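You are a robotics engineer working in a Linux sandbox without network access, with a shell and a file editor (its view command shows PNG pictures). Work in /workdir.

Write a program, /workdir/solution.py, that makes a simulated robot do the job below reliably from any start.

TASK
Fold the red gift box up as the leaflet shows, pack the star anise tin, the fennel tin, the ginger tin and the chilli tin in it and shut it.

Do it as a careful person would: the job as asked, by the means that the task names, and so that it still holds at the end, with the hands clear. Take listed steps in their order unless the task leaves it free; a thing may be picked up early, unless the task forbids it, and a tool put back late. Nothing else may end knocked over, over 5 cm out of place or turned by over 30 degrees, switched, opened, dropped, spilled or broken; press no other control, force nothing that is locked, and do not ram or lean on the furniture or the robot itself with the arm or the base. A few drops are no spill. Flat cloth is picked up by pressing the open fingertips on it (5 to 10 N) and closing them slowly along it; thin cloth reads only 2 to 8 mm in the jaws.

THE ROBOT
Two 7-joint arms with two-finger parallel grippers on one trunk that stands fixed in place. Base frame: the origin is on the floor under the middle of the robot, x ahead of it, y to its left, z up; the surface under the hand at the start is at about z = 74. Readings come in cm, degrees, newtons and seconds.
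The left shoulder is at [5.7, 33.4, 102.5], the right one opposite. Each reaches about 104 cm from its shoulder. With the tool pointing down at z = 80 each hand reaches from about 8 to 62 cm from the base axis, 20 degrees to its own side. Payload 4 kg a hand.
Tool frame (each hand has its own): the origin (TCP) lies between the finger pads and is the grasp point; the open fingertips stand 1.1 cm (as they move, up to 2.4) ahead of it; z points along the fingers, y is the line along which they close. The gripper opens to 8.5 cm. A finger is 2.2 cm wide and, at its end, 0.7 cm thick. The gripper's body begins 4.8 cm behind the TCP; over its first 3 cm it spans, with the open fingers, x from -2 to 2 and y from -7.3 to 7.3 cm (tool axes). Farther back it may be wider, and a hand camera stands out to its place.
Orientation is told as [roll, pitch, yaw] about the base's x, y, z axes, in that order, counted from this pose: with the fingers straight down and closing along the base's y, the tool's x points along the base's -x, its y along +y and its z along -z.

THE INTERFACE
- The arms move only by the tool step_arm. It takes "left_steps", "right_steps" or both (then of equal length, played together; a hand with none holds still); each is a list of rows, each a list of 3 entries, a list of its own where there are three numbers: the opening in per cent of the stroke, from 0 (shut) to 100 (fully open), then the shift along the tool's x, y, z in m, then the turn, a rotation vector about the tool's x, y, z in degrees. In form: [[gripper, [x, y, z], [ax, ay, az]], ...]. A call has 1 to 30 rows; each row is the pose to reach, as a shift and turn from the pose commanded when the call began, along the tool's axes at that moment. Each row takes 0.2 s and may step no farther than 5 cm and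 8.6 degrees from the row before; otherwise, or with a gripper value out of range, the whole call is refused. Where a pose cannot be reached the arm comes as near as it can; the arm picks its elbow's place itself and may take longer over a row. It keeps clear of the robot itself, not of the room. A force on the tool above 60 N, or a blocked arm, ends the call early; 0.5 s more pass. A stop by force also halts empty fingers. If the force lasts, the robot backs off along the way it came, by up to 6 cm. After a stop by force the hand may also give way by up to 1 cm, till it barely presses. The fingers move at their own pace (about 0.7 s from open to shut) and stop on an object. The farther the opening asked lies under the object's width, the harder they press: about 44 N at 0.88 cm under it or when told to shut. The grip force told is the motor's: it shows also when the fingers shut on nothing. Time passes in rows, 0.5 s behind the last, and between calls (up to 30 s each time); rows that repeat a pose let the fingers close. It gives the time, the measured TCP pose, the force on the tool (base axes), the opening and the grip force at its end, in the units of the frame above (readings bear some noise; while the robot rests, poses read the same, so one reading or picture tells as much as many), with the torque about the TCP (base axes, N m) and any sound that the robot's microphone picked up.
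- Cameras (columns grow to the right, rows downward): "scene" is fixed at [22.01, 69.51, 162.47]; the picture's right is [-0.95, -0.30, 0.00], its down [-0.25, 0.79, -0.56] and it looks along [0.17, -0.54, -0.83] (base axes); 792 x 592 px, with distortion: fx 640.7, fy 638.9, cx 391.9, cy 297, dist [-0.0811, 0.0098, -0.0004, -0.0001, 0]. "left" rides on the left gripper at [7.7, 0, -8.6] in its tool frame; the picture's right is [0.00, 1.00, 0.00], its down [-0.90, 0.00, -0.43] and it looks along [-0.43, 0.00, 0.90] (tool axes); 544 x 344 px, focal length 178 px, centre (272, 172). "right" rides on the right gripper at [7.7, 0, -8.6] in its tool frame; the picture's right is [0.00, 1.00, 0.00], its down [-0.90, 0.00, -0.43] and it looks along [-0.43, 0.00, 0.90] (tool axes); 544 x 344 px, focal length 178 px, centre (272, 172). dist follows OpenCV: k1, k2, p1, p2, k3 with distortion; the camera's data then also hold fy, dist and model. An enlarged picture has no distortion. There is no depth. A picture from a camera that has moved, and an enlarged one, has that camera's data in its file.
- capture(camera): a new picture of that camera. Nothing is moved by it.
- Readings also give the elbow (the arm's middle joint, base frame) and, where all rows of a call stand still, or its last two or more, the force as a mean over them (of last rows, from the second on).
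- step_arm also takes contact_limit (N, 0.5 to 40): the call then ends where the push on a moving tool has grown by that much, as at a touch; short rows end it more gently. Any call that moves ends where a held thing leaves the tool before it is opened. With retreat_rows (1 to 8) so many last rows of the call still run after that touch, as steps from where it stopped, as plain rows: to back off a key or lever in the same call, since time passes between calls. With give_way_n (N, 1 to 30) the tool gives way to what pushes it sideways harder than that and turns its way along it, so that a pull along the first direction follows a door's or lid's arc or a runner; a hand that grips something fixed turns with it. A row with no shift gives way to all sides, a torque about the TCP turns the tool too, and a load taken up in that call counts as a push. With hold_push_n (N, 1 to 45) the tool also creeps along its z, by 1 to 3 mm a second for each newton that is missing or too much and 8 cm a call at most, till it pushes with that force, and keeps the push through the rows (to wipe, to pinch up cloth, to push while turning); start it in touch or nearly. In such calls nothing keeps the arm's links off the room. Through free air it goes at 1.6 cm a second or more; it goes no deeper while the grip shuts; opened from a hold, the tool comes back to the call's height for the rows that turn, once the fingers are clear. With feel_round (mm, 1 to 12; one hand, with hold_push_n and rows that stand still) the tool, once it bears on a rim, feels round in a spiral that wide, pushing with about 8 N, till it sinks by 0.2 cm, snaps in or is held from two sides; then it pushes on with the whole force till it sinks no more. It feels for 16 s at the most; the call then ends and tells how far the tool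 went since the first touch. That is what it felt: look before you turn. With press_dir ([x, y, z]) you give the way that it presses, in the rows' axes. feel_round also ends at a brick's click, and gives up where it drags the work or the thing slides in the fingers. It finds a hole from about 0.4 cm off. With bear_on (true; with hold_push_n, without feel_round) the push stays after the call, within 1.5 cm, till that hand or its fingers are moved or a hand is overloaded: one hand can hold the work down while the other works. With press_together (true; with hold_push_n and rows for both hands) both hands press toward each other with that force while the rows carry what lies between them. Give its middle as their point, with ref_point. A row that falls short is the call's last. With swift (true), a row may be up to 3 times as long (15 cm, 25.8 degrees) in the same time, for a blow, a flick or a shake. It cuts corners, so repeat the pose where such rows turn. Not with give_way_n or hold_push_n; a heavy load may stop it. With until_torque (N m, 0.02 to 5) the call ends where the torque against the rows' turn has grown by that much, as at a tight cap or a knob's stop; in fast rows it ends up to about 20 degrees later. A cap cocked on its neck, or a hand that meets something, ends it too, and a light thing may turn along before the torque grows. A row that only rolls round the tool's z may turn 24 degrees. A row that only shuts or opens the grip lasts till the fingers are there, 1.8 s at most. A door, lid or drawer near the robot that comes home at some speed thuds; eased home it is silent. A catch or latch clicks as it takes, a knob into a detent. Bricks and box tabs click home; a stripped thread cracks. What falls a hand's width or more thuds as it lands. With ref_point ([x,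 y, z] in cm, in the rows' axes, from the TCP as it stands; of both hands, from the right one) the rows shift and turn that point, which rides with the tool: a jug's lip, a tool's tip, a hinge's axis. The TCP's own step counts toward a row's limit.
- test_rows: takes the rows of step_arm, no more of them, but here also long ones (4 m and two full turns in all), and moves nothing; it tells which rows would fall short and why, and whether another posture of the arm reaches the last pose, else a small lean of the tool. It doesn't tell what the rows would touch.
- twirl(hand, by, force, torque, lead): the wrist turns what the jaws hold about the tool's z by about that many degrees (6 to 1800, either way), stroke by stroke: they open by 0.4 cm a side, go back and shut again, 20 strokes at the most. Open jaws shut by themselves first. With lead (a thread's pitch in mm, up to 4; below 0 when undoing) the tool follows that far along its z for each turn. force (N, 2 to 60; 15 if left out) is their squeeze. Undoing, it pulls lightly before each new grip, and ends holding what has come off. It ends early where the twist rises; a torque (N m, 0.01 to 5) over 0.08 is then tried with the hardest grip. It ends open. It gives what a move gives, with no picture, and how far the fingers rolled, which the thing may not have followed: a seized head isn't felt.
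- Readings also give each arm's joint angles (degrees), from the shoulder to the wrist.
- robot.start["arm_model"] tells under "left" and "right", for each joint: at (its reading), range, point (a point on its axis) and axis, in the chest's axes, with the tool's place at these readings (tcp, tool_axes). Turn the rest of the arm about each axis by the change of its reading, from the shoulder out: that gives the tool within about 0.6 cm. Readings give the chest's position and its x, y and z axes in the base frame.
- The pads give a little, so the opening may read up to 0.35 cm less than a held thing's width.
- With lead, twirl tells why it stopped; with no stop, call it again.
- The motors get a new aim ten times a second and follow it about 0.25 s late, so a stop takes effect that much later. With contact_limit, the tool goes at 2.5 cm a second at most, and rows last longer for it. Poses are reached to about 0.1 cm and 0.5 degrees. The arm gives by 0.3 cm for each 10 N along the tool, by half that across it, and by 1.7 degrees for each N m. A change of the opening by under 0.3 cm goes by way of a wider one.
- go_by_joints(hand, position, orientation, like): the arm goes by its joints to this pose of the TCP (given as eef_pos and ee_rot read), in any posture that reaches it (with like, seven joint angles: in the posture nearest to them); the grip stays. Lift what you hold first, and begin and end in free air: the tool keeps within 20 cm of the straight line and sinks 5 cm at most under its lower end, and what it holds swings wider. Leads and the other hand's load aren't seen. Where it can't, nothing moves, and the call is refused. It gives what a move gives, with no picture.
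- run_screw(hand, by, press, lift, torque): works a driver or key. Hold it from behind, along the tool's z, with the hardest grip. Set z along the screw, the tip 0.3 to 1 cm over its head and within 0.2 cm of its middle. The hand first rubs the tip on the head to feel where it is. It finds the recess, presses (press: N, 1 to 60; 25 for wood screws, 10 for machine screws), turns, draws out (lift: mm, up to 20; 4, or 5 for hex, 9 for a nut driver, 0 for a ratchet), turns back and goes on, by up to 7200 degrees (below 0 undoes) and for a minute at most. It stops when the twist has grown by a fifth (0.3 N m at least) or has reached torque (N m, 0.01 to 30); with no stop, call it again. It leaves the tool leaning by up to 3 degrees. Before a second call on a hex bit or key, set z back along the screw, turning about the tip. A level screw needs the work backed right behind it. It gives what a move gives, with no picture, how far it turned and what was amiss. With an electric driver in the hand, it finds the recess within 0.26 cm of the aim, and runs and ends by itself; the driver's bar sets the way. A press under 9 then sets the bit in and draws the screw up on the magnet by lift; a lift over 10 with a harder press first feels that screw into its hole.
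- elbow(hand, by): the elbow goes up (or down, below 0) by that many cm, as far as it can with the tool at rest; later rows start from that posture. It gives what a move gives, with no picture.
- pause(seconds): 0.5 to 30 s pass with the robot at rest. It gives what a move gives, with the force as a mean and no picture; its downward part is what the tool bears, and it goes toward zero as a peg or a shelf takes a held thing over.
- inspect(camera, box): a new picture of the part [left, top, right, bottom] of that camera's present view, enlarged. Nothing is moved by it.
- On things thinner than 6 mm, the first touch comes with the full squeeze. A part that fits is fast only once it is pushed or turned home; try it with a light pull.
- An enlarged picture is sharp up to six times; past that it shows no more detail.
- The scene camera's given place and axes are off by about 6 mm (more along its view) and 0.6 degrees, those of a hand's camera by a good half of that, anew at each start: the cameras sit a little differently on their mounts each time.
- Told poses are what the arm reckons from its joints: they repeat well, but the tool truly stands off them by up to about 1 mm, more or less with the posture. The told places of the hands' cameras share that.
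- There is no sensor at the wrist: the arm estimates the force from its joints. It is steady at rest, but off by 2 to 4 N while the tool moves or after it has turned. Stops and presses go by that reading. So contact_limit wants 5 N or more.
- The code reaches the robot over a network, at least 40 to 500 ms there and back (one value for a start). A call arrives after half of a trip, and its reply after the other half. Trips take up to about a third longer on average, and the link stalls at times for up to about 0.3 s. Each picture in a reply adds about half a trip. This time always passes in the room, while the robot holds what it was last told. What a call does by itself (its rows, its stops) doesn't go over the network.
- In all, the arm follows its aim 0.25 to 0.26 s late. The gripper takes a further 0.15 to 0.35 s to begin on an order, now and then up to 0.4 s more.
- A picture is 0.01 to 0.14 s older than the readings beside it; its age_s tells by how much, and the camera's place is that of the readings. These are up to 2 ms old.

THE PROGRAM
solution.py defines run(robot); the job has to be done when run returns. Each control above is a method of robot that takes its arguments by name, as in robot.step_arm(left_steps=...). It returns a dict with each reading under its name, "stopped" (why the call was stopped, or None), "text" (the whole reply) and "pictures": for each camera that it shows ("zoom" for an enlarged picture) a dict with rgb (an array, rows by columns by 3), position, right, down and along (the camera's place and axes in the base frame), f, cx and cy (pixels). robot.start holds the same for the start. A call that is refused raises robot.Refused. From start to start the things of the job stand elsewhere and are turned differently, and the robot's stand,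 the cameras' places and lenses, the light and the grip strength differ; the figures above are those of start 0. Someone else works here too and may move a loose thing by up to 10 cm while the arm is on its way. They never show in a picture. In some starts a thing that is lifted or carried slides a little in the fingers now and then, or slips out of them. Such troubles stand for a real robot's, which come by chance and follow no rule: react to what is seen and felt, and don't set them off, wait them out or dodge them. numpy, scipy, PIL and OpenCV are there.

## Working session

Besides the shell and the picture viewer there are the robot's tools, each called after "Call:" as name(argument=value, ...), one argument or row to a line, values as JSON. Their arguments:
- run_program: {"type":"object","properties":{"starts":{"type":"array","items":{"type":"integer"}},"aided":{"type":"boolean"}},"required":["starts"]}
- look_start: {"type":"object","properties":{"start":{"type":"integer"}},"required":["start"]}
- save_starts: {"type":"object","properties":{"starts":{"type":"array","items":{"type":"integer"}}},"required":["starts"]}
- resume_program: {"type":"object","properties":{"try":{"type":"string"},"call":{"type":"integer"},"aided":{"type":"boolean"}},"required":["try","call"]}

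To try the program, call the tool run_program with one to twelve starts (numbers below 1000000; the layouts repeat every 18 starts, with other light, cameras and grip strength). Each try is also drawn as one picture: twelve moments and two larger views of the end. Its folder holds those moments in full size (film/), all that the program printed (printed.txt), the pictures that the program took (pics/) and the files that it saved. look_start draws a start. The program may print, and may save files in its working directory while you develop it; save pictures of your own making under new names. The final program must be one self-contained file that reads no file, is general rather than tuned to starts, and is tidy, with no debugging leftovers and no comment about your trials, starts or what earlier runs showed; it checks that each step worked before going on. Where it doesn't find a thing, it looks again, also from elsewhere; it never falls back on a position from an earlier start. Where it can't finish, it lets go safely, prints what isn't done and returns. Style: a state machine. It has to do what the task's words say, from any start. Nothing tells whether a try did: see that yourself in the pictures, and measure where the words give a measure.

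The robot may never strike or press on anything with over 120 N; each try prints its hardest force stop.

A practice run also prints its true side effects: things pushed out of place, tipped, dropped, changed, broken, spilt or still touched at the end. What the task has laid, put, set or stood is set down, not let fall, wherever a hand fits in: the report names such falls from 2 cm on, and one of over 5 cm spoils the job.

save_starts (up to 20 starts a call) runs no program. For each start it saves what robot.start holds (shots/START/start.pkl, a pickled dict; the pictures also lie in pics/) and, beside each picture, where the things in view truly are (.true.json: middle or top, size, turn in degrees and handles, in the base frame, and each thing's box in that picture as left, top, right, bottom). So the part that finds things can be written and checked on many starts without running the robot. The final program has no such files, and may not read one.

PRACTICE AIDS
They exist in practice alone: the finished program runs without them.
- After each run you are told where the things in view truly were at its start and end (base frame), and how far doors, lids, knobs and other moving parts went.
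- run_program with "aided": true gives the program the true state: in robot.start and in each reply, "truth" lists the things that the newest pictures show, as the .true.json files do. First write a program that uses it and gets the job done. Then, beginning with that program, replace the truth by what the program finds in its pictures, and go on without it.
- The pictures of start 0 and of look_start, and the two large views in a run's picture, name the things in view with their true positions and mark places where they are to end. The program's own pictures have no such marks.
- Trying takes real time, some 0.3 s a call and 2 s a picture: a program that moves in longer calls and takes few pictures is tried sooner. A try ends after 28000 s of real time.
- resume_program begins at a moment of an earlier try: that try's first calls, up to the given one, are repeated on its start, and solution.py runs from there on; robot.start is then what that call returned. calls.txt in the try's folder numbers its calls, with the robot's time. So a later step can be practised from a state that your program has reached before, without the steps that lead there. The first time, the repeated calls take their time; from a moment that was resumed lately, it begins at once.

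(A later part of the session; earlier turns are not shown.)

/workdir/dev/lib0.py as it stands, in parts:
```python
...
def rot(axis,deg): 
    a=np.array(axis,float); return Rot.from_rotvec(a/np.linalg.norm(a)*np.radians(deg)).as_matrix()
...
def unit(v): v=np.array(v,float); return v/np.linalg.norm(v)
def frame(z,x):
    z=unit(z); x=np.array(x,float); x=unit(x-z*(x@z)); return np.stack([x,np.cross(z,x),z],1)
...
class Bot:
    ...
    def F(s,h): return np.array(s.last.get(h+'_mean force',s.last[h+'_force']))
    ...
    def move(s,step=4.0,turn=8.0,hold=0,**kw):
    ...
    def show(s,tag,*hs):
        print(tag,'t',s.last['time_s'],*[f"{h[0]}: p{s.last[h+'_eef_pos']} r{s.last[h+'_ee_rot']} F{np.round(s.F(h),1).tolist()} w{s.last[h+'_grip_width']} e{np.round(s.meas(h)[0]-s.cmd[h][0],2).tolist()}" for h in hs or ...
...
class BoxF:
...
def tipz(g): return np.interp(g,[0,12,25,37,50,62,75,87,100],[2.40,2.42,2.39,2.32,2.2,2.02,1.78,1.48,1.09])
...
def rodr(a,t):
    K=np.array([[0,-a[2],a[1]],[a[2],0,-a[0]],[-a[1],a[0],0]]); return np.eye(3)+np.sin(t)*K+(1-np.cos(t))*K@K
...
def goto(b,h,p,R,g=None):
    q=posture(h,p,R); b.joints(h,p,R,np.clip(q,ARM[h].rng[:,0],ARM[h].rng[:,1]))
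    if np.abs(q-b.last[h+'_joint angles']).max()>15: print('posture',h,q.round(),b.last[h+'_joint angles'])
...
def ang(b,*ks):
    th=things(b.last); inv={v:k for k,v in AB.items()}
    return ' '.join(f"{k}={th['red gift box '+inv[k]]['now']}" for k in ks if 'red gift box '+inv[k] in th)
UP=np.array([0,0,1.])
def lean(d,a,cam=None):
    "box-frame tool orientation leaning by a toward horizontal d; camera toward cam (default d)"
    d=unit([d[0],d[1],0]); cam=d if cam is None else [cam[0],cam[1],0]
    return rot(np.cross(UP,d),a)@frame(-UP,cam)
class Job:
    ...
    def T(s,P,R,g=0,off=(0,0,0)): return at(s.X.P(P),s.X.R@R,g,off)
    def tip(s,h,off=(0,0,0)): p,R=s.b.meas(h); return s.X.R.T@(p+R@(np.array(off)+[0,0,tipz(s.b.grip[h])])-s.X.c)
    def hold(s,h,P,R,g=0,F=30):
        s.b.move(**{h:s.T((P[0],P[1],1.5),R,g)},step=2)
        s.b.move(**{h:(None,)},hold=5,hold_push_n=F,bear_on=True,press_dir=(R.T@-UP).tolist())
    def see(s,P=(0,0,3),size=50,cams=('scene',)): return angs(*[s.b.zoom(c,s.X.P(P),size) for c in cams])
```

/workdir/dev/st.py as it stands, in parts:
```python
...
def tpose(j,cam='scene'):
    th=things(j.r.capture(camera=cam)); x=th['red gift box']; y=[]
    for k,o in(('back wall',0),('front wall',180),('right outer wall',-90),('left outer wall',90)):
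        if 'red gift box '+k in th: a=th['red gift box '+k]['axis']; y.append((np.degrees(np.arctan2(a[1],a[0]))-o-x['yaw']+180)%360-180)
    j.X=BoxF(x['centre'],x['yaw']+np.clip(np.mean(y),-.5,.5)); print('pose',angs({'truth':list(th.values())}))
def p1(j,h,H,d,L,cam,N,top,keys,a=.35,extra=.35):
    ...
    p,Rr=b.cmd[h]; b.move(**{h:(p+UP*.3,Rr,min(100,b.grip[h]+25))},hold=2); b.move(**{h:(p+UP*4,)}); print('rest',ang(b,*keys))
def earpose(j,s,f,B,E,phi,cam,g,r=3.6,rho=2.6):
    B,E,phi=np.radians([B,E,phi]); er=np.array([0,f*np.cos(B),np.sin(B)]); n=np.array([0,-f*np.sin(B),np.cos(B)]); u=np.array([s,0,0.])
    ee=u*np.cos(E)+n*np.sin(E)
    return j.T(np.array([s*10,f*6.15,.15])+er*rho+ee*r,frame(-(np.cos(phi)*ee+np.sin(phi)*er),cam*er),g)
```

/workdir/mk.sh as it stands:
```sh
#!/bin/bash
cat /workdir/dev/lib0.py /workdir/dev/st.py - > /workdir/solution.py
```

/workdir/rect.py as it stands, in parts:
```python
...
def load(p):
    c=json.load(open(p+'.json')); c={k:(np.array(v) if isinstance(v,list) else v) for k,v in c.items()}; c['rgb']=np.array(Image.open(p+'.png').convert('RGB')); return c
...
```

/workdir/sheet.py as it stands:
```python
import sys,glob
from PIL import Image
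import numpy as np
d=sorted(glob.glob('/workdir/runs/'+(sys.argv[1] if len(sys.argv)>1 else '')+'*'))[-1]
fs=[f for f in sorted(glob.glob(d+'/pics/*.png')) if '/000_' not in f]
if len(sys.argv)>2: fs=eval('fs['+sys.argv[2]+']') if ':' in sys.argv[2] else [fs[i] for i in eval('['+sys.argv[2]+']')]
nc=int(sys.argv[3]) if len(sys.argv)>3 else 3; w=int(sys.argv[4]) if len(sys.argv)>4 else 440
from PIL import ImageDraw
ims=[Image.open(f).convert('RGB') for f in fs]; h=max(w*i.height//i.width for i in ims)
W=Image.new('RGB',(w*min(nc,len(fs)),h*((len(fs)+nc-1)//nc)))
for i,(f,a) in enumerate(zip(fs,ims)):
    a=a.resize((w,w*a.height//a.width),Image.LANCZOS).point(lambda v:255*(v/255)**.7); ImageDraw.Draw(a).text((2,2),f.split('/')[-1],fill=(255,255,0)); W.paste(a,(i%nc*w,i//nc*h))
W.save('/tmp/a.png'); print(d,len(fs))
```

Call:
run_program(
  starts=[2],
  aided=true,
)

```text
start 2: the program ran to its end; ended at 82 s after 56 calls; force stops 0; side effects: none; picture: runs/015_start2/film.png
truly, at the start (base frame, cm): red gift box middle [33.5, 16.3, 74.1], turned -82.0 degrees; star anise tin middle [32.7, -30.1, 76.0], turned -170.0 degrees; red gift box inside top [33.9, 16.3, 74.3], turned -82.0 degrees; fennel tin middle [38.6, -25.1, 76.0], turned -145.0 degrees; ginger tin middle [27.6, -24.2, 76.0], turned -120.0 degrees; chilli tin middle [33.6, -19.2, 76.0], turned -95.0 degrees; red gift box right lid wing middle [53.3, 7.5, 74.1], turned to 0.0 degrees (shut 90.0, open 0.0); red gift box right back ear middle [44.3, 5.0, 74.1], turned to 0.0 degrees (shut 90.0, open 0.0); red gift box lid middle [51.6, 18.9, 74.1], turned to -0.0 degrees (shut 90.0, open 0.0); red gift box tuck flap middle [60.2, 20.1, 74.1], turned to -0.0 degrees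 (shut 90.0, open 0.0); red gift box back wall middle [42.6, 17.6, 74.1], turned to -0.0 degrees (shut 90.0, open 0.0); leaflet middle [77.8, 21.2, 87.3], turned -85.0 degrees; red t-shirt middle [63.8, -33.2, 78.8], its own corners (two of the hem, then the upper outer ends) [[73.2, -32.4, 74.7], [62.8, -35.1, 74.6], [71.9, -20.3, 75.6], [70.7, -39.2, 74.5]], the middle of its top edge [52.8, -30.0, 74.9], 12% lying open; red gift box right outer wall middle [35.4, 3.0, 74.1], turned to 0.0 degrees (shut 90.0, open 0.0); red gift box right wall top middle [35.9, -0.3, 74.1], turned to 0.0 degrees (shut 90.0, open 0.0); spice tray middle [33.1, -24.6, 74.6], turned -140.0 degrees
truly, at the end (base frame, cm): red gift box middle [34.9, 13.7, 74.2], turned -81.0 degrees; star anise tin middle [32.7, -30.1, 76.0], turned -170.0 degrees; red gift box inside top [35.3, 13.8, 74.3], turned -81.0 degrees; fennel tin middle [38.6, -25.1, 76.0], turned -145.0 degrees; ginger tin middle [27.6, -24.2, 76.0], turned -120.0 degrees; chilli tin middle [33.6, -19.2, 76.0], turned -95.0 degrees; red gift box front wall middle [25.8, 12.3, 74.2], turned to 0.4 degrees (shut 90.0, open 0.0); red gift box right front ear middle [27.9, -0.3, 74.2], turned to 0.0 degrees (shut 90.0, open 0.0); red gift box right outer wall middle [37.0, 0.5, 74.2], turned to 0.4 degrees (shut 90.0, open 0.0); red gift box right wall top middle [37.5, -2.9, 74.2], turned to 0.1 degrees (shut 90.0, open 0.0); red gift box left front ear middle [23.9, 24.8, 74.2], turned to 0.1 degrees (shut 90.0, open 0.0); red gift box back wall middle [44.0, 15.2, 74.2], turned to 0.1 degrees (shut 90.0, open 0.0); red gift box right inner wall middle [38.1, -6.2, 74.2], turned to 0.0 degrees (shut 90.0, open 0.0); red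 gift box right back ear middle [45.9, 2.6, 74.2], turned to 0.3 degrees (shut 90.0, open 0.0); red gift box left outer wall middle [32.7, 26.9, 74.2], turned to 0.0 degrees (shut 90.0, open 0.0); red gift box left inner wall middle [31.7, 33.6, 74.2], turned to 0.2 degrees (shut 90.0, open 0.0)
truly, parts that move: red gift box right lid wing turns from 90 (shut) to 0 (open) degrees: 0 at the start, 0 to 0 on the way, 0 at the end; red gift box right back ear turns from 90 (shut) to 0 (open) degrees: 0 at the start, 0 to 0.3 on the way, 0.3 at the end; red gift box lid turns from 90 (shut) to 0 (open) degrees: -0 at the start, -0 to 0.1 on the way, 0 at the end; red gift box tuck flap turns from 90 (shut) to 0 (open) degrees: -0 at the start, -0 to -0 on the way, -0 at the end; red gift box back wall turns from 90 (shut) to 0 (open) degrees: -0 at the start, -0 to 0.1 on the way, 0.1 at the end; red gift box right outer wall turns from 90 (shut) to 0 (open) degrees: 0 at the start, 0 to 0.9 on the way, 0.4 at the end; red gift box right wall top turns from 90 (shut) to 0 (open) degrees: 0 at the start, 0 to 0.1 on the way, 0.1 at the end; red gift box left back ear turns from 90 (shut) to 0 (open) degrees: 0 at the start, 0 to 34.1 on the way, 10.8 at the end
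90 7.65 7.64 1.0 | 80 6.8 6.84 2.2 | 75 6.38 6.45 3.4 | 73 6.21 6.24 5.3 | 70 5.95 5.93 6.8 | 60 5.1 5.12 8.0 | 50 4.25 4.24 9.2 | 25 2.12 2.16 10.4 | 10 0.85 0.88 11.6 | 5 0.43 0.39 13.2 | 0 0.0 0.0 14.5 | 5 0.43 0.39 15.8 | 10 0.85 0.81 16.8 | 25 2.12 2.08 18.0 | 50 4.25 4.29 19.2 | 75 6.38 6.4 20.4 | press [-1.67  4.43 10.44] [-1.01, 0.08, 0.07] [-12.8    8.71   0.05] 6.71
sq [-0.44  6.96 11.38] [-12.63   8.71   0.09] 6.03 5.699999999999999 7.8 lbe=0.0 B=0.0
22.0 [ 1.6  8.9 12.1] [-12.53   8.71   0.78] 6.11 5.41 13.1 lbe=18.0 B=0.1
44 [ 1.   9.5 16.6] [-12.     8.5    1.41] 5.95 5.0 12.2 lbe=34.1 B=0.0
rest lbe=10.8 B=-0.0
pose F=0 B=-0 L=0 T=-0 lfe=0 lbe=11 lo=0 lt=-0 li=-0 lw=0 | [33.5, 14.7, 74.2] -82.0 0
press [ 0.43  6.97 18.09] [-1.43, 0.35, 0.04] [-20.13  -0.04  -0.09] 7.36
sq [-0.07 10.79 22.08] [-19.82  -0.02  -0.  ] 6.6 6.0 10.3 lo=-0.0 lt=0.4 li=-0.0
22.0 [0.5 6.2 5.1] [-19.73  -0.02  -0.73] 7.05 5.71 9.7 lo=-0.1 lt=0.0 li=3.4
44 [ 1.9  4.4 38.4] [-19.05   0.05   1.08] 5.41 5.29 0.1 lo=-0.0 lt=-0.2 li=0.4
rest lo=-0.0 lt=-0.1 li=0.4
pose F=0 B=-0 L=0 lfe=0 lbe=11 lo=-0 lt=-0 li=0 lw=0 | [33.9, 13.4, 74.2] -81.0 0
press [-0.46 -4.56 18.83] [-0.3, 0.31, 0.08] [ 4.02 -9.15 -0.05] 7.51
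sq [-4.89 -6.31 22.04] [ 3.97 -9.09  0.01] 6.76 6.199999999999999 9.3 F=0.1
22.0 [-1.4 -2.6 17.8] [ 3.91 -8.96 -0.83] 6.89 5.91 7.7 F=-0.0
44 [-3.7 -5.5 33.9] [ 4.05 -8.51  1.17] 6.4 5.49 0.0 F=0.4
rest F=0.4
pose F=0 B=0 lfe=0 rfe=0 rbe=0 lo=0 li=0 ro=0 rt=0 ri=0 | [34.9, 13.7, 74.2] -81.0 0
```

```bash
cd /workdir && python3 sheet.py 015 0,1,2,4,5,6 3 440
```

```text
/workdir/runs/015_start2 6
```

View /tmp/a.png

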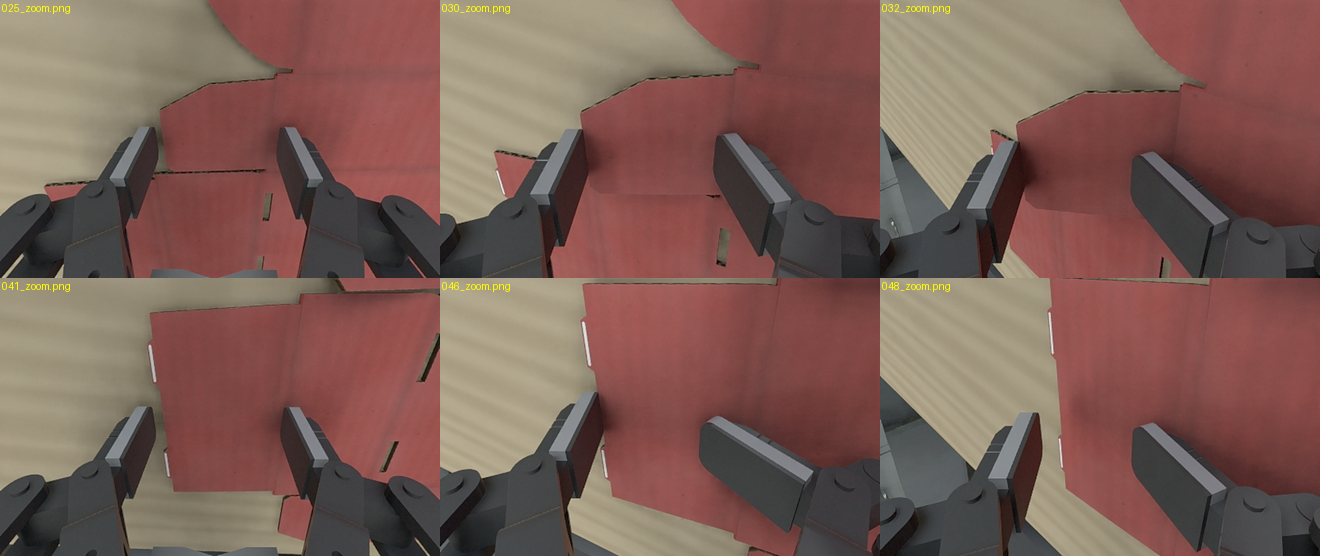

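```bash
cd /workdir
python3 - <<'E'
import re
s=open('/workdir/dev/st.py').read()
a=s.index('def p1('); b=s.index('def earpose')
s=s[:a]+s[b:]+'''
def other(h): return 'right' if h=='left' else 'left'
def fl(H,d,t,r,n=0):
    t=np.radians(t); d=np.array(d,float); return np.array(H,float)+(d*np.cos(t)+UP*np.sin(t))*r+(UP*np.cos(t)-d*np.sin(t))*n
def carry(j,h,H,d,L,keys,top=45,inter=.4,tilt=0):
    b=j.b; T=j.T; d=np.array(d,float); R=frame(-UP,-d); off=(1.1,0,0); E=fl(H,d,0,L,-.15); k=np.cross(d,UP)
    goto(b,h,*T(E+d*.8+UP*6,R,0,off)); b.move(**{h:T(E+d*.8+UP*.6,R,0,off)},step=2)
    b.move(**{h:[T(E+d*.7-UP*.08,R,0,off),T(E-d*inter-UP*.08,R,0,off)]},step=.3,hold=1); print('edge',b.F(h),j.tip(h,off)-E)
    j.see(E,30,(h,))
    b.move(**{h:[T(fl(H,d,t,L-inter,-.23),rot(k,t*tilt)@R,0,off) for t in np.linspace(0,top,13)[1:]]}); print('top',b.F(h),ang(b,*keys))
    b.move(**{h:T(fl(H,d,top,L+2.5,-.5),R,0,off)},step=.6); print('rest',ang(b,*keys))
def hook(j,h,H,d,L,keys,top=80):
    b=j.b; T=j.T; d=np.array(d,float); R=lean(d,35,-d); off=(-1.1,0,0); E=fl(H,d,0,L,-.15)
    b.move(**{h:[T(E+d*3+UP*2,R,0,off),T(E+d*2.6+UP*.15,R,0,off)]},step=1.5)
    b.move(**{h:[T(E+d*1+UP*.15,R,0,off)]+[T(fl(H,d,t,3.8,-.15),R,0,(1.1,0,0)) for t in np.linspace(25,top,8)]},step=.5); print('hook',b.F(h),ang(b,*keys))
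    b.move(**{h:T(E+d*3+UP*5,R,0,off)},step=1); print('rest',ang(b,*keys))
'''
open('/workdir/dev/st.py','w').write(s)
E
./mk.sh <<'E'
def run(robot):
    j=Job(robot,(33.52,16.27),-81.83); b=j.b; T=j.T
    b.move(left=(None,None,0),right=(None,None,0))
    RH=lean((1,0),35,(-1,0)); goto(b,'right',*T((6,8.65,8),RH)); j.hold('right',(6,8.65),RH,0,35)
    a=((-10,8.65,.15),(-1,0,0),5.6,['lbe','B'])
    carry(j,'left',*a,top=50); hook(j,'left',*a)
    b.move(right=[T((6,8.65,4),RH),T((25,5,20),RH)]); tpose(j)
    P=lambda B,E,g,r=3.4,phi=25: earpose(j,-1,1,B,E,phi,1,g,r)
    b.move(left=[(b.cmd['left'][0]+UP*3,),P(0,45,45,9)]); b.move(left=P(0,45,45),step=1); j.see((-13,9,2),20,('left',))
    b.move(left=(None,None,0)); b.show('pinch','left'); print(b.last['left_grip_force'],j.see((-13,9,2),20,('left',)))
    def E(B): return np.interp(B,[0,90,160],[45,0,-40])
    for t0,t1 in((0,45),(45,90),(90,120),(120,145),(145,158)):
        W=[P(B,E(B),0) for B in np.linspace(t0,t1,9)[1:]]
        ok=b.move(left=W,hold=2); print(t1,round(min(map(low,W)),1),b.F('left'),b.last['left_joint angles'],j.see())
        if not ok: break
    b.move(left=[P(B,E(B),0) for B in np.linspace(t1,88,12)[1:]]); b.move(left=(None,None,40)); print(j.see())
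    b.move(left=P(88,0,40,10)); tpose(j)
E
```

```text
(no output)
```

Call:
run_program(
  starts=[2],
  aided=true,
)

```text
start 2: the program ran to its end; ended at 61 s after 35 calls; force stops 0; side effects: none; picture: runs/016_start2/film.png
truly, at the start (base frame, cm): red gift box middle [33.5, 16.3, 74.1], turned -82.0 degrees; star anise tin middle [32.7, -30.1, 76.0], turned -170.0 degrees; red gift box inside top [33.9, 16.3, 74.3], turned -82.0 degrees; fennel tin middle [38.6, -25.1, 76.0], turned -145.0 degrees; ginger tin middle [27.6, -24.2, 76.0], turned -120.0 degrees; chilli tin middle [33.6, -19.2, 76.0], turned -95.0 degrees; red gift box right lid wing middle [53.3, 7.5, 74.1], turned to 0.0 degrees (shut 90.0, open 0.0); red gift box right back ear middle [44.3, 5.0, 74.1], turned to 0.0 degrees (shut 90.0, open 0.0); red gift box lid middle [51.6, 18.9, 74.1], turned to -0.0 degrees (shut 90.0, open 0.0); red gift box tuck flap middle [60.2, 20.1, 74.1], turned to -0.0 degrees (shut 90.0, open 0.0); red gift box back wall middle [42.6, 17.6, 74.1], turned to -0.0 degrees (shut 90.0, open 0.0); leaflet middle [77.8, 21.2, 87.3], turned -85.0 degrees; red t-shirt middle [63.8, -33.2, 78.8], its own corners (two of the hem, then the upper outer ends) [[73.2, -32.4, 74.7], [62.8, -35.1, 74.6], [71.9, -20.3, 75.6], [70.7, -39.2, 74.5]], the middle of its top edge [52.8, -30.0, 74.9], 12% lying open; red gift box right outer wall middle [35.4, 3.0, 74.1], turned to 0.0 degrees (shut 90.0, open 0.0); red gift box right wall top middle [35.9, -0.3, 74.1], turned to 0.0 degrees (shut 90.0, open 0.0); spice tray middle [33.1, -24.6, 74.6], turned -140.0 degrees
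truly, at the end (base frame, cm): red gift box middle [32.3, 17.1, 74.1], turned -90.0 degrees; star anise tin middle [32.7, -30.1, 76.0], turned -170.0 degrees; red gift box inside top [32.7, 17.1, 74.3], turned -90.0 degrees; fennel tin middle [38.6, -25.1, 76.0], turned -145.0 degrees; ginger tin middle [27.6, -24.2, 76.0], turned -120.0 degrees; chilli tin middle [33.6, -19.2, 76.0], turned -95.0 degrees; red gift box left inner wall middle [32.2, 37.3, 74.4], turned to 1.2 degrees (shut 90.0, open 0.0); red gift box left wall top middle [32.2, 33.9, 74.2], turned to 1.0 degrees (shut 90.0, open 0.0); red gift box left back ear middle [38.7, 29.9, 77.1], turned to 4.8 degrees (shut 90.0, open 0.0); red gift box left outer wall middle [32.2, 30.5, 74.2], turned to 0.6 degrees (shut 90.0, open 0.0); red gift box left lid wing middle [40.5, 28.6, 86.2], turned to 0.1 degrees (shut 90.0, open 0.0); red gift box left front ear middle [23.2, 29.9, 74.3], turned to 1.3 degrees (shut 90.0, open 0.0); red gift box right lid wing middle [40.6, 5.7, 86.2], turned to 0.2 degrees (shut 90.0, open 0.0); red gift box back wall middle [39.0, 17.2, 77.2], turned to 79.9 degrees (shut 90.0, open 0.0); red gift box right back ear middle [39.4, 4.5, 77.0], turned to -8.6 degrees (shut 90.0, open 0.0); red gift box right inner wall middle [32.3, -3.0, 74.2], turned to 0.0 degrees (shut 90.0, open 0.0)
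truly, parts that move: red gift box right lid wing turns from 90 (shut) to 0 (open) degrees: 0 at the start, 0 to 0.2 on the way, 0.2 at the end; red gift box right back ear turns from 90 (shut) to 0 (open) degrees: 0 at the start, -8.6 to 0.1 on the way, -8.6 at the end; red gift box lid turns from 90 (shut) to 0 (open) degrees: -0 at the start, -0 to 0.1 on the way, 0.1 at the end; red gift box tuck flap turns from 90 (shut) to 0 (open) degrees: -0 at the start, -0 to -0 on the way, -0 at the end; red gift box back wall turns from 90 (shut) to 0 (open) degrees: -0 at the start, -0.1 to 147.2 on the way, 79.9 at the end; red gift box right outer wall turns from 90 (shut) to 0 (open) degrees: 0 at the start, 0 to 0.1 on the way, 0.1 at the end; red gift box right wall top turns from 90 (shut) to 0 (open) degrees: 0 at the start, 0 to 0 on the way, -0 at the end; red gift box right inner wall turns from 90 (shut) to 0 (open) degrees: 0 at the start, 0 to 0 on the way, 0 at the end
edge [-0.9 13.8  0.7] [-0.14 -0.01 -0.02]
top [-2.2 13.4  7.4] lbe=48.7 B=0.1
rest lbe=20.1 B=0.1
hook [-0.1  4.5 -1.7] lbe=80.5 B=0.1
rest lbe=38.5 B=0.1
pose B=0 L=0 lfe=-0 lbe=38 lo=0 lt=-0 li=-0 rt=-0 ri=-0 lw=0 | [33.6, 16.3, 74.2] -82.0 0
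pinch t 41.1 l: p[41.31, 31.35, 77.99] r[47.9, -17.6, 169.8] F[-0.2, 6.0, -2.1] w0.29 e[0.04, -0.02, -0.0]
15.5 B=-0 L=0 T=-0 lfe=0 lbe=45 lo=0 lt=-0 li=-0 ri=-0 lw=0 | [33.6, 16.2, 74.2] -82.0 0
45 1.8 [0.86 4.96 0.64] [-55.8, 59.3, -23.1, 114.6, -34.1, 49.6, 103.4] B=43 L=0 lfe=0 lbe=22 lo=0 lt=-0 li=-0 ri=-0 lw=0 rw=0 | [33.6, 16.4, 74.2] -81.0 1
90 1.6 [-0.27  3.73  3.06] [-70.3, 70.9, -36.5, 113.7, -20.4, 46.3, 144.3] B=89 L=-0 lfe=0 lbe=-1 lo=0 lt=-0 li=-0 ri=-0 lw=0 rw=0 | [33.6, 16.4, 74.2] -82.0 0
120 1.7 [0.69 1.93 2.14] [-76.6, 74.6, -50.3, 116.2, 1.4, 40.5, 153.9] F=1 B=119 L=-0 lfe=0 lbe=-17 lo=0 lt=-0 li=-0 lw=0 rw=0 | [33.6, 16.4, 74.2] -82.0 0
145 1.8 [1.58 0.71 4.02] [-81.2, 73.5, -60.0, 126.5, 24.5, 28.5, 153.5] F=1 B=140 L=0 lfe=0 lbe=-30 lo=0 lt=-0 li=-0 lw=0 rw=0 | [33.4, 16.4, 74.3] -83.0 1
158 2.2 [1.95 0.29 6.12] [-81.2, 68.4, -58.7, 135.5, 37.2, 15.2, 152.5] F=1 B=147 L=0 lfe=0 lbe=-35 lo=0 lt=-0 li=-0 ri=0 lw=0 | [33.0, 16.3, 74.2] -83.0 0
F=1 B=80 L=0 lfe=1 lbe=5 lo=1 lt=1 li=1 lw=0 rw=0 | [32.3, 17.1, 74.1] -90.0 0
pose B=80 lfe=1 lbe=5 rbe=-9 lo=1 lt=1 li=1 ri=0 lw=0 rw=0 | [32.3, 17.1, 74.1] -90.0 0
```

```bash
cd /workdir && python3 sheet.py 016 2: 3 440; cat runs/016*/calls.txt | tail -12 | cut -c1-200
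```

```text
/workdir/runs/016_start2 9
24 46.8 s inspect
25 49.5 s step_arm
26 49.6 s inspect
27 52.3 s step_arm
28 52.4 s inspect
29 55.1 s step_arm
30 55.2 s inspect
31 58.1 s step_arm
32 59.5 s step_arm
33 59.7 s inspect
34 60.9 s step_arm
35 61.0 s capture
```

View /tmp/a.png

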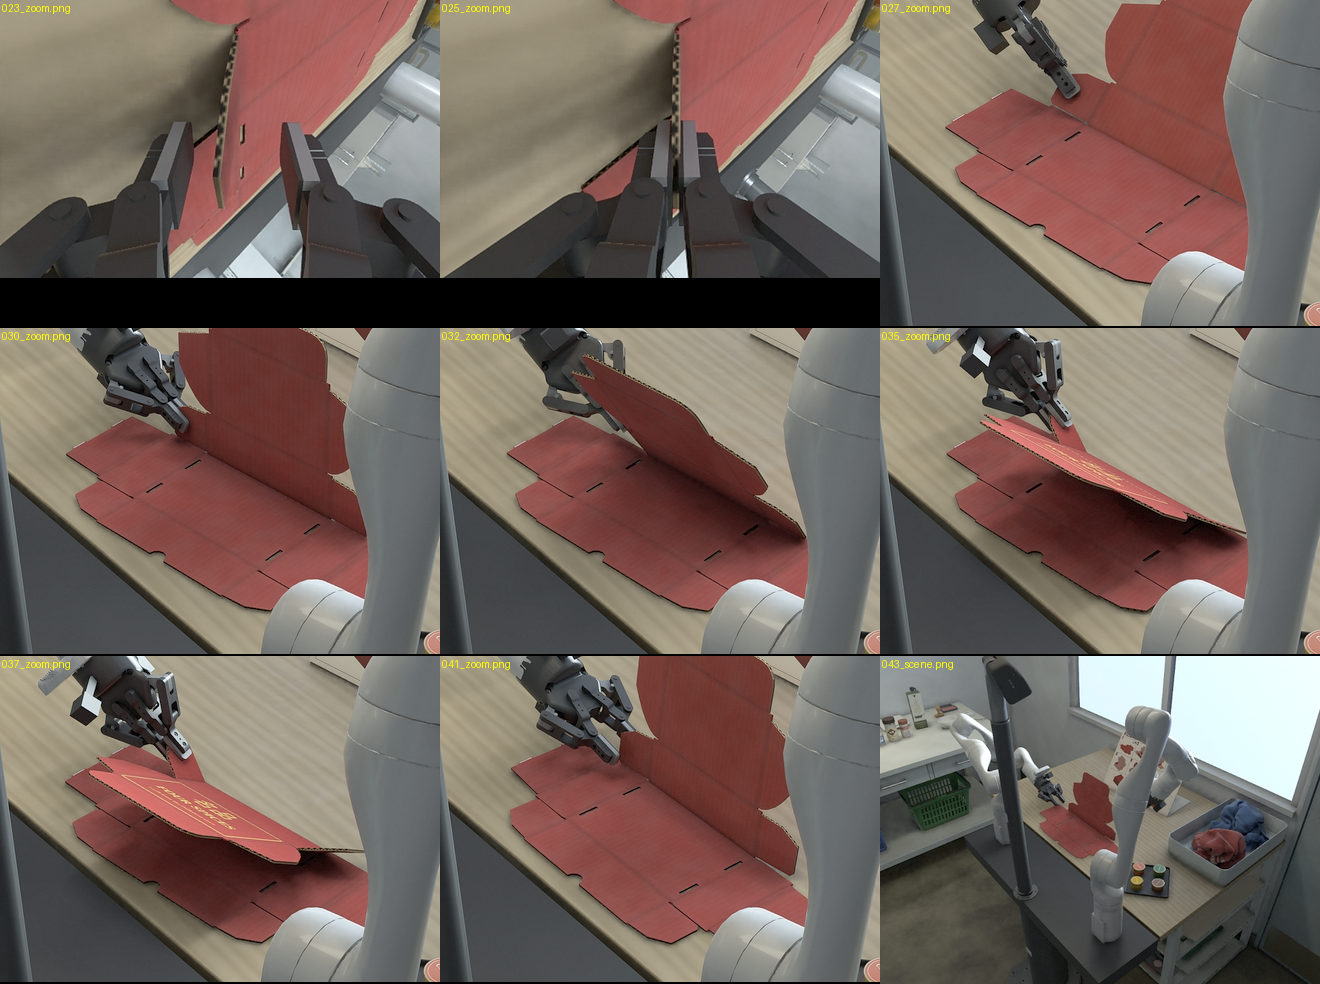

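```bash
cd /workdir
python3 rect.py; python3 - <<'E'
from PIL import Image
a=Image.open('/tmp/b.png'); print(a.size); a.crop((760,0,1600,1440)).resize((700,1200)).save('/tmp/a.png')
E
python3 -c "
import pickle
s=pickle.load(open('/workdir/shots/2/start.pkl','rb'))
print(s['arm_model']['left']); print(s['arm_model']['right']['axis'], s['chest position'],s['chest axes'])"
```

```text
(1600, 1440)
{'at': [11.32, 35.39, -29.52, 67.51, 16.78, 81.15, 141.21], 'range': [[-175.0, 175.0], [-126.0, 126.0], [-175.0, 175.0], [2.0, 145.0], [-175.0, 175.0], [-117.0, 117.0], [-175.0, 175.0]], 'point': [[6.0, 33.0, -12.84], [6.11, 33.53, 0.0], [18.18, 31.76, 17.15], [29.77, 28.87, 34.48], [45.47, 15.49, 31.46], [53.62, 8.92, 29.83], [53.61, 8.9, 13.08]], 'axis': [[0.0, 0.0, -1.0], [0.1963, 0.9805, 0.0], [0.5679, -0.1137, 0.8152], [0.5647, 0.7744, -0.2854], [0.7705, -0.6186, -0.1538], [0.626, 0.7798, -0.0002], [-0.0001, -0.0002, -1.0]], 'slides': [False, False, False, False, False, False, False], 'tcp': [53.61, 8.9, -1.12], 'tool_axes': [[-1.0, -0.0006, 0.0001], [-0.0006, 1.0, -0.0002], [-0.0001, -0.0002, -1.0]]}
[[0.0, 0.0, 1.0], [0.7023, 0.7118, 0.0], [-0.4048, 0.3994, -0.8225], [-0.52, 0.6393, 0.5664], [-0.7652, -0.6433, 0.0235], [-0.6435, 0.7654, -0.0006], [-0.0006, 0.0002, 1.0]] [-0.0, -0.01, 102.48] [[1.0, 0.0004, 0.0], [-0.0004, 1.0, 0.0], [0.0, 0.0, 1.0]]
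```

View /tmp/a.png

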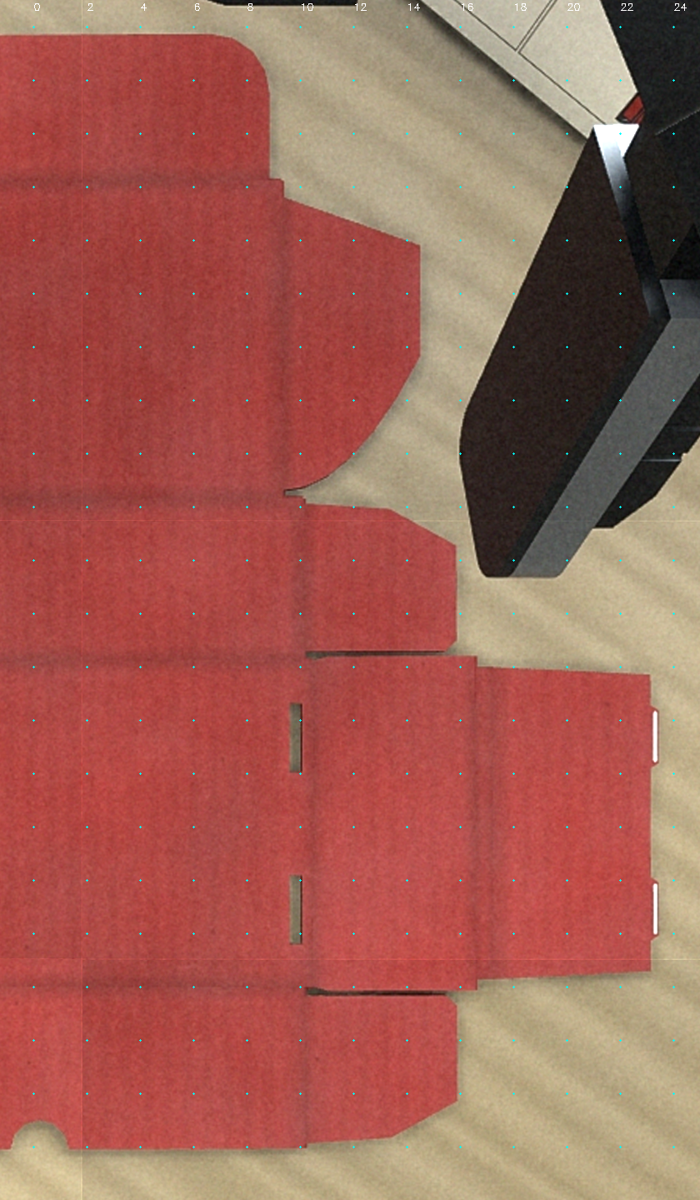

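```bash
cd /workdir && cat > dev/geo.py <<'E'
from scipy.spatial.distance import cdist
def _sym(half): return half+[(-u,v) for u,v in half[::-1]]
PANELS={'base':(None,(0,0),(0,1),_sym([(10.3,-6.15),(10.3,6.15)])),
 'F':('base',(0,-6.15),(0,-1),_sym([(10,-6.15),(10,-12.24),(1.1,-12.24),(.95,-11.7),(.5,-11.25)])),
 'B':('base',(0,6.15),(0,1),_sym([(10,6.15),(10,12.24)])),
 'L':('B',(0,12.24),(0,1),_sym([(9.2,12.24),(9.2,24.22)])),
 'T':('L',(0,24.22),(0,1),_sym([(8.7,24.22),(8.7,27.3),(8.4,28.4),(7.5,29.3),(6.4,29.6)]))}
for _n,_s in(('l',-1),('r',1)):
    for _m,_f,_p in(('f',-1,'F'),('b',1,'B')):
        PANELS[_n+_m+'e']=(_p,(_s*10,0),(_s,0),[(_s*u,_f*v) for u,v in((10,6.45),(15.2,6.45),(15.62,6.9),(15.62,10.4),(13.2,11.75),(10,11.95))])
    PANELS[_n+'o']=('base',(_s*10.32,0),(_s,0),[(_s*u,v) for u,v in((10.32,-6.25),(16.43,-6.25),(16.43,6.25),(10.32,6.25))])
    PANELS[_n+'t']=(_n+'o',(_s*16.43,0),(_s,0),[(_s*u,v) for u,v in((16.43,-5.88),(17.1,-5.85),(17.1,5.85),(16.43,5.88))])
    PANELS[_n+'i']=(_n+'t',(_s*17.1,0),(_s,0),[(_s*u,v) for u,v in((17.1,-5.85),(23,-5.55),(23,5.55),(17.1,5.85))])
    PANELS[_n+'w']=('L',(_s*9.2,0),(_s,0),[(_s*u,v) for u,v in((9.2,12.5),(10.6,12.8),(11.9,13.8),(13.2,15.6),(14.33,17.6),(14.33,21.7),(9.2,23.5))])
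def panel_frames(A):
    out={}
    for k,(par,h,d,_) in PANELS.items():
        if par is None: out[k]=(np.eye(3),np.zeros(3)); continue
        R,t=out[par]; Q=rodr(np.array([d[1],-d[0],0.]),np.radians(A.get(k,0))); H=np.array([*h,.15]); out[k]=(R@Q,t+R@(H-Q@H))
    return out
def _fill(poly):
    c=np.array(poly,np.float32); P=[a+(b-a)*f for a,b in zip(c,np.roll(c,-1,0)) for f in np.arange(0,1,.6/np.linalg.norm(b-a))]
    P+=[(u,v) for u in np.arange(-23,23,1.) for v in np.arange(-12,30,1.) if cv2.pointPolygonTest(c,(u,v),False)>0]
    return np.c_[P,np.full(len(P),.15)]
FILL={k:_fill(p[3]) for k,p in PANELS.items()}
def box_pts(A,skip=()):
    return {k:FILL[k]@R.T+t for k,(R,t) in panel_frames(A).items() if k not in skip}
def hand_sph(g):
    "x,y,z,r ; first 8 = fingertips"
    h=g*.0425; t=tipz(g); S=[]
    for z,y,r in((.45,.38,.45),(1.3,.65,.65),(2.3,.65,.65),(3.3,.65,.65),(4.4,.8,.85)): S+=[(x,s*(h+y),t-z,r) for x in(-.6,.6) for s in(-1,1)]
    for s in(-1,1):
        for f in(0,.33,.67,1):
            S.append((0,s*np.interp(f,[0,1],[h+2.4,5.5+g*.007]),t-np.interp(f,[0,1],[5,8.8+g*.01]),.9))
            S+=[(x,s*np.interp(f,[0,1],[h+.9,2.8]),np.interp(f,[0,1],[t-5.2,-7]),.9) for x in(-1.2,1.2)]
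    S+=[(0,0,-6.8,2),(0,0,-11.3,3.8)]+[(0,0,-z,4.7) for z in(16,20,24,28,32)]
    S+=[(7.6,y,-9.8,2.3) for y in(-.6,.6)]+[(5.8,y,-15.3,2.2) for y in(-2.6,0,2.6)]+[(-4,y,-10,1.8) for y in(-1,1)]
    return np.array(S)
def sph(pose): p,R,g=pose; S=hand_sph(g); return S[:,:3]@R.T+p,S[:,3]
def hand_gap(a,b):
    (P,r),(Q,s)=sph(a),sph(b); return (cdist(P,Q)-r[:,None]-s).min()
def box_gap(j,pose,A,tip=()):
    P,r=sph(pose); P=(P-j.X.c)@j.X.R; out={'table':(P[8:,2]-r[8:]).min()}
    for k,Q in box_pts(A).items():
        n=8 if k in tip else 0; out[k]=(cdist(P[n:],Q)-r[n:,None]).min()-.15
    return out
def reach(h,p,R,psis=np.arange(-80,81,5)):
    "joint angles over elbow swivel, margin to limits"
    s=1 if h=='left' else -1; S=np.array([6,33*s,102.5]); W=p-31*R[:,2]; D=np.linalg.norm(W-S); a,b=42.1,31.4
    c=(a*a+D*D-b*b)/(2*a*D)
    if abs(c)>1: return -99,None
    n=(W-S)/D; up=unit(UP-n*n[2]); sd=np.cross(n,up); best=(-999,None)
    for psi in psis:
        e=n*c+np.sqrt(1-c*c)*(up*np.cos(np.radians(psi))+sd*np.sin(np.radians(psi))); f=(W-S-a*e)/b
        q1=np.arctan2(e[1],e[0]); q2=np.arccos(e[2]); M=rodr(UP,q1)@rodr([0,1,0],q2); x=M.T@f
        q3=np.arctan2(x[1],x[0]); q4=np.arccos(np.clip(x[2],-1,1)); M=M@rodr(UP,q3)@rodr([0,1,0],q4); x=M.T@R[:,2]
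        q5=np.arctan2(x[1],x[0]); q6=np.arccos(np.clip(x[2],-1,1)); M=M@rodr(UP,q5)@rodr([0,1,0],q6); x=M.T@-R[:,0]
        q=np.degrees([-s*q1,q2,s*q3,q4,s*q5,q6,s*np.arctan2(x[1],x[0])])
        m=min((np.array([175,126,175,145,175,117,175])-np.abs(q)).min(),q[3]-10)-abs(psi)*.05
        if m>best[0]: best=(round(m),np.r_[q,psi].round())
    return best
def check(j,h,path,As,tip=(),oth=None,tag=''):
    G={}
    for w,A in zip(path,As if isinstance(As,list) else [As]*len(path)):
        for k,v in box_gap(j,w,A,tip).items(): G[k]=min(G.get(k,99),v)
    r=[reach(h,w[0],w[1]) for w in path]; i=int(np.argmin([x[0] for x in r]))
    print(tag,h,'reach',[x[0] for x in r],r[i][1],'gaps',{k:round(float(v),1) for k,v in G.items() if v<1.2},'' if oth is None else 'hands %.1f'%min(hand_gap(w,oth) for w in path))
E
sed -i 's#/workdir/dev/lib0.py#/workdir/dev/lib0.py /workdir/dev/geo.py#' mk.sh
cat > off.sh <<'E'
#!/bin/bash
cat /workdir/dev/lib0.py /workdir/dev/geo.py /workdir/dev/st.py > /tmp/off.py
cat >> /tmp/off.py <<'F'
class J(Job):
    def __init__(s,c,yaw=-90): s.X=BoxF(c,yaw)
F
cat - >> /tmp/off.py; python3 /tmp/off.py
E
chmod +x off.sh; ./off.sh <<'E'
j=J((33.6,16.3),-82)
E=lambda B: np.interp(B,[0,90,160],[45,0,-40])
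for B in (45,90,120,158):
    w=earpose(j,-1,1,B,E(B),25,1,0); print(reach('left',*w[:2]))
Bs=[0,45,90,120,150]
for c in((33,16),(36,25),(42,25),(36,30),(46,16)):
    j=J(c); check(j,'left',[earpose(j,-1,1,B,E(B),22,1,4,2.4) for B in Bs],[dict(B=B,lbe=E(B),F=80) for B in Bs],tag=str(c))
import json
for s in range(18):
    th={}
    for c in ['scene','right','left']:
        for x in json.load(open(f'/workdir/shots/{s}/pics/000_{c}.true.json'))['things']: th[x['name']]=x
    print(s,*[(k[:4],th[k]['centre'][:2],th[k].get('yaw')) for k in('red gift box','leaflet','spice tray','washing tub','red t-shirt') if k in th])
E
```

```text
(30, array([-44.,  56.,  -6., 115., -47.,  59., 117.,  -5.]))
(28, array([-73.,  72., -40., 115., -16.,  45., 140., -40.]))
(27, array([ -31.,   59.,   17.,  117.,  -59.,   75., -142.,   15.]))
(8, array([-47.,  47.,  -7., 137., -72.,  41., -95.,  -5.]))
(33, 16) left reach [50, 35, 35, 33, 22] [ -40.   51.   -6.  123.  -52.   50. -122.   -5.] gaps {'lbe': 0.0} 
(36, 25) left reach [36, 50, 43, 33, 37] [-78.  87. -67.  93.  21.  70. 139. -70.] gaps {'lbe': 0.0} 
(42, 25) left reach [28, 48, 42, 32, 43] [-33.  70. -21.  63. -10.  88.  32. -20.] gaps {'lbe': 0.0} 
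(36, 30) left reach [30, 44, 37, 32, 44] [-39.  66. -16.  72. -10.  86.  40. -15.] gaps {'lbe': 0.0} 
(46, 16) left reach [32, 55, 45, 35, 43] [-30.  73. -37.  61.  -2.  84.  17. -35.] gaps {'lbe': 0.0} 
0 ('red ', [38.5, 24.1], -105.0)
1 ('red ', [44.5, 18.3], -59.0) ('spic', [41.6, -27.5], -72.0)
2 ('red ', [33.5, 16.3], -82.0) ('leaf', [77.8, 21.2], -85.0) ('spic', [33.1, -24.6], -140.0) ('red ', [63.8, -33.2], None)
3 ('red ', [47.7, 26.7], 35.0) ('red ', [63.8, -28.2], None)
4 ('red ', [43.6, 14.6], -124.0) ('spic', [42.3, -35.7], -133.0)
5 ('red ', [46.0, 31.6], -83.0) ('spic', [50.5, -18.0], -134.0) ('red ', [78.8, -23.2], None)
6 ('red ', [31.2, 26.7], -91.0) ('spic', [38.6, -7.9], -5.0) ('red ', [63.8, -28.2], None)
7 ('red ', [35.9, 22.3], -88.0) ('leaf', [79.8, 20.7], -98.0) ('red ', [63.8, -33.3], None)
8 ('red ', [49.9, 16.7], 27.0) ('leaf', [82.0, 13.1], -92.0) ('spic', [39.3, -26.9], 52.0) ('red ', [68.8, -38.2], None)
9 ('red ', [34.9, 14.9], -89.0) ('leaf', [75.7, 10.8], -91.0) ('wash', [74.0, -36.0], -90.0) ('red ', [63.8, -38.3], None)
10 ('red ', [43.7, 15.6], 18.0) ('spic', [32.1, -22.7], 100.0) ('wash', [74.0, -31.0], -90.0) ('red ', [63.8, -33.3], None)
11 ('red ', [41.9, 4.0], -45.0) ('red ', [63.8, -38.2], None)
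12 ('red ', [50.1, 19.1], 13.0) ('spic', [36.8, -21.3], -3.0) ('red ', [68.8, -23.3], None)
13 ('red ', [39.1, 8.7], -106.0) ('spic', [40.3, -31.1], -96.0) ('red ', [68.8, -38.3], None)
14 ('red ', [34.9, 22.2], -102.0) ('spic', [39.5, -17.3], -64.0) ('red ', [68.8, -33.3], None)
15 ('red ', [44.1, 18.1], -76.0) ('spic', [42.4, -28.0], 21.0) ('red ', [73.8, -38.2], None)
16 ('red ', [36.0, 17.2], -112.0) ('spic', [33.4, -22.6], -95.0) ('wash', [74.0, -31.0], -90.0) ('red ', [63.8, -33.2], None)
17 ('red ', [37.4, 14.2], -114.0)
```

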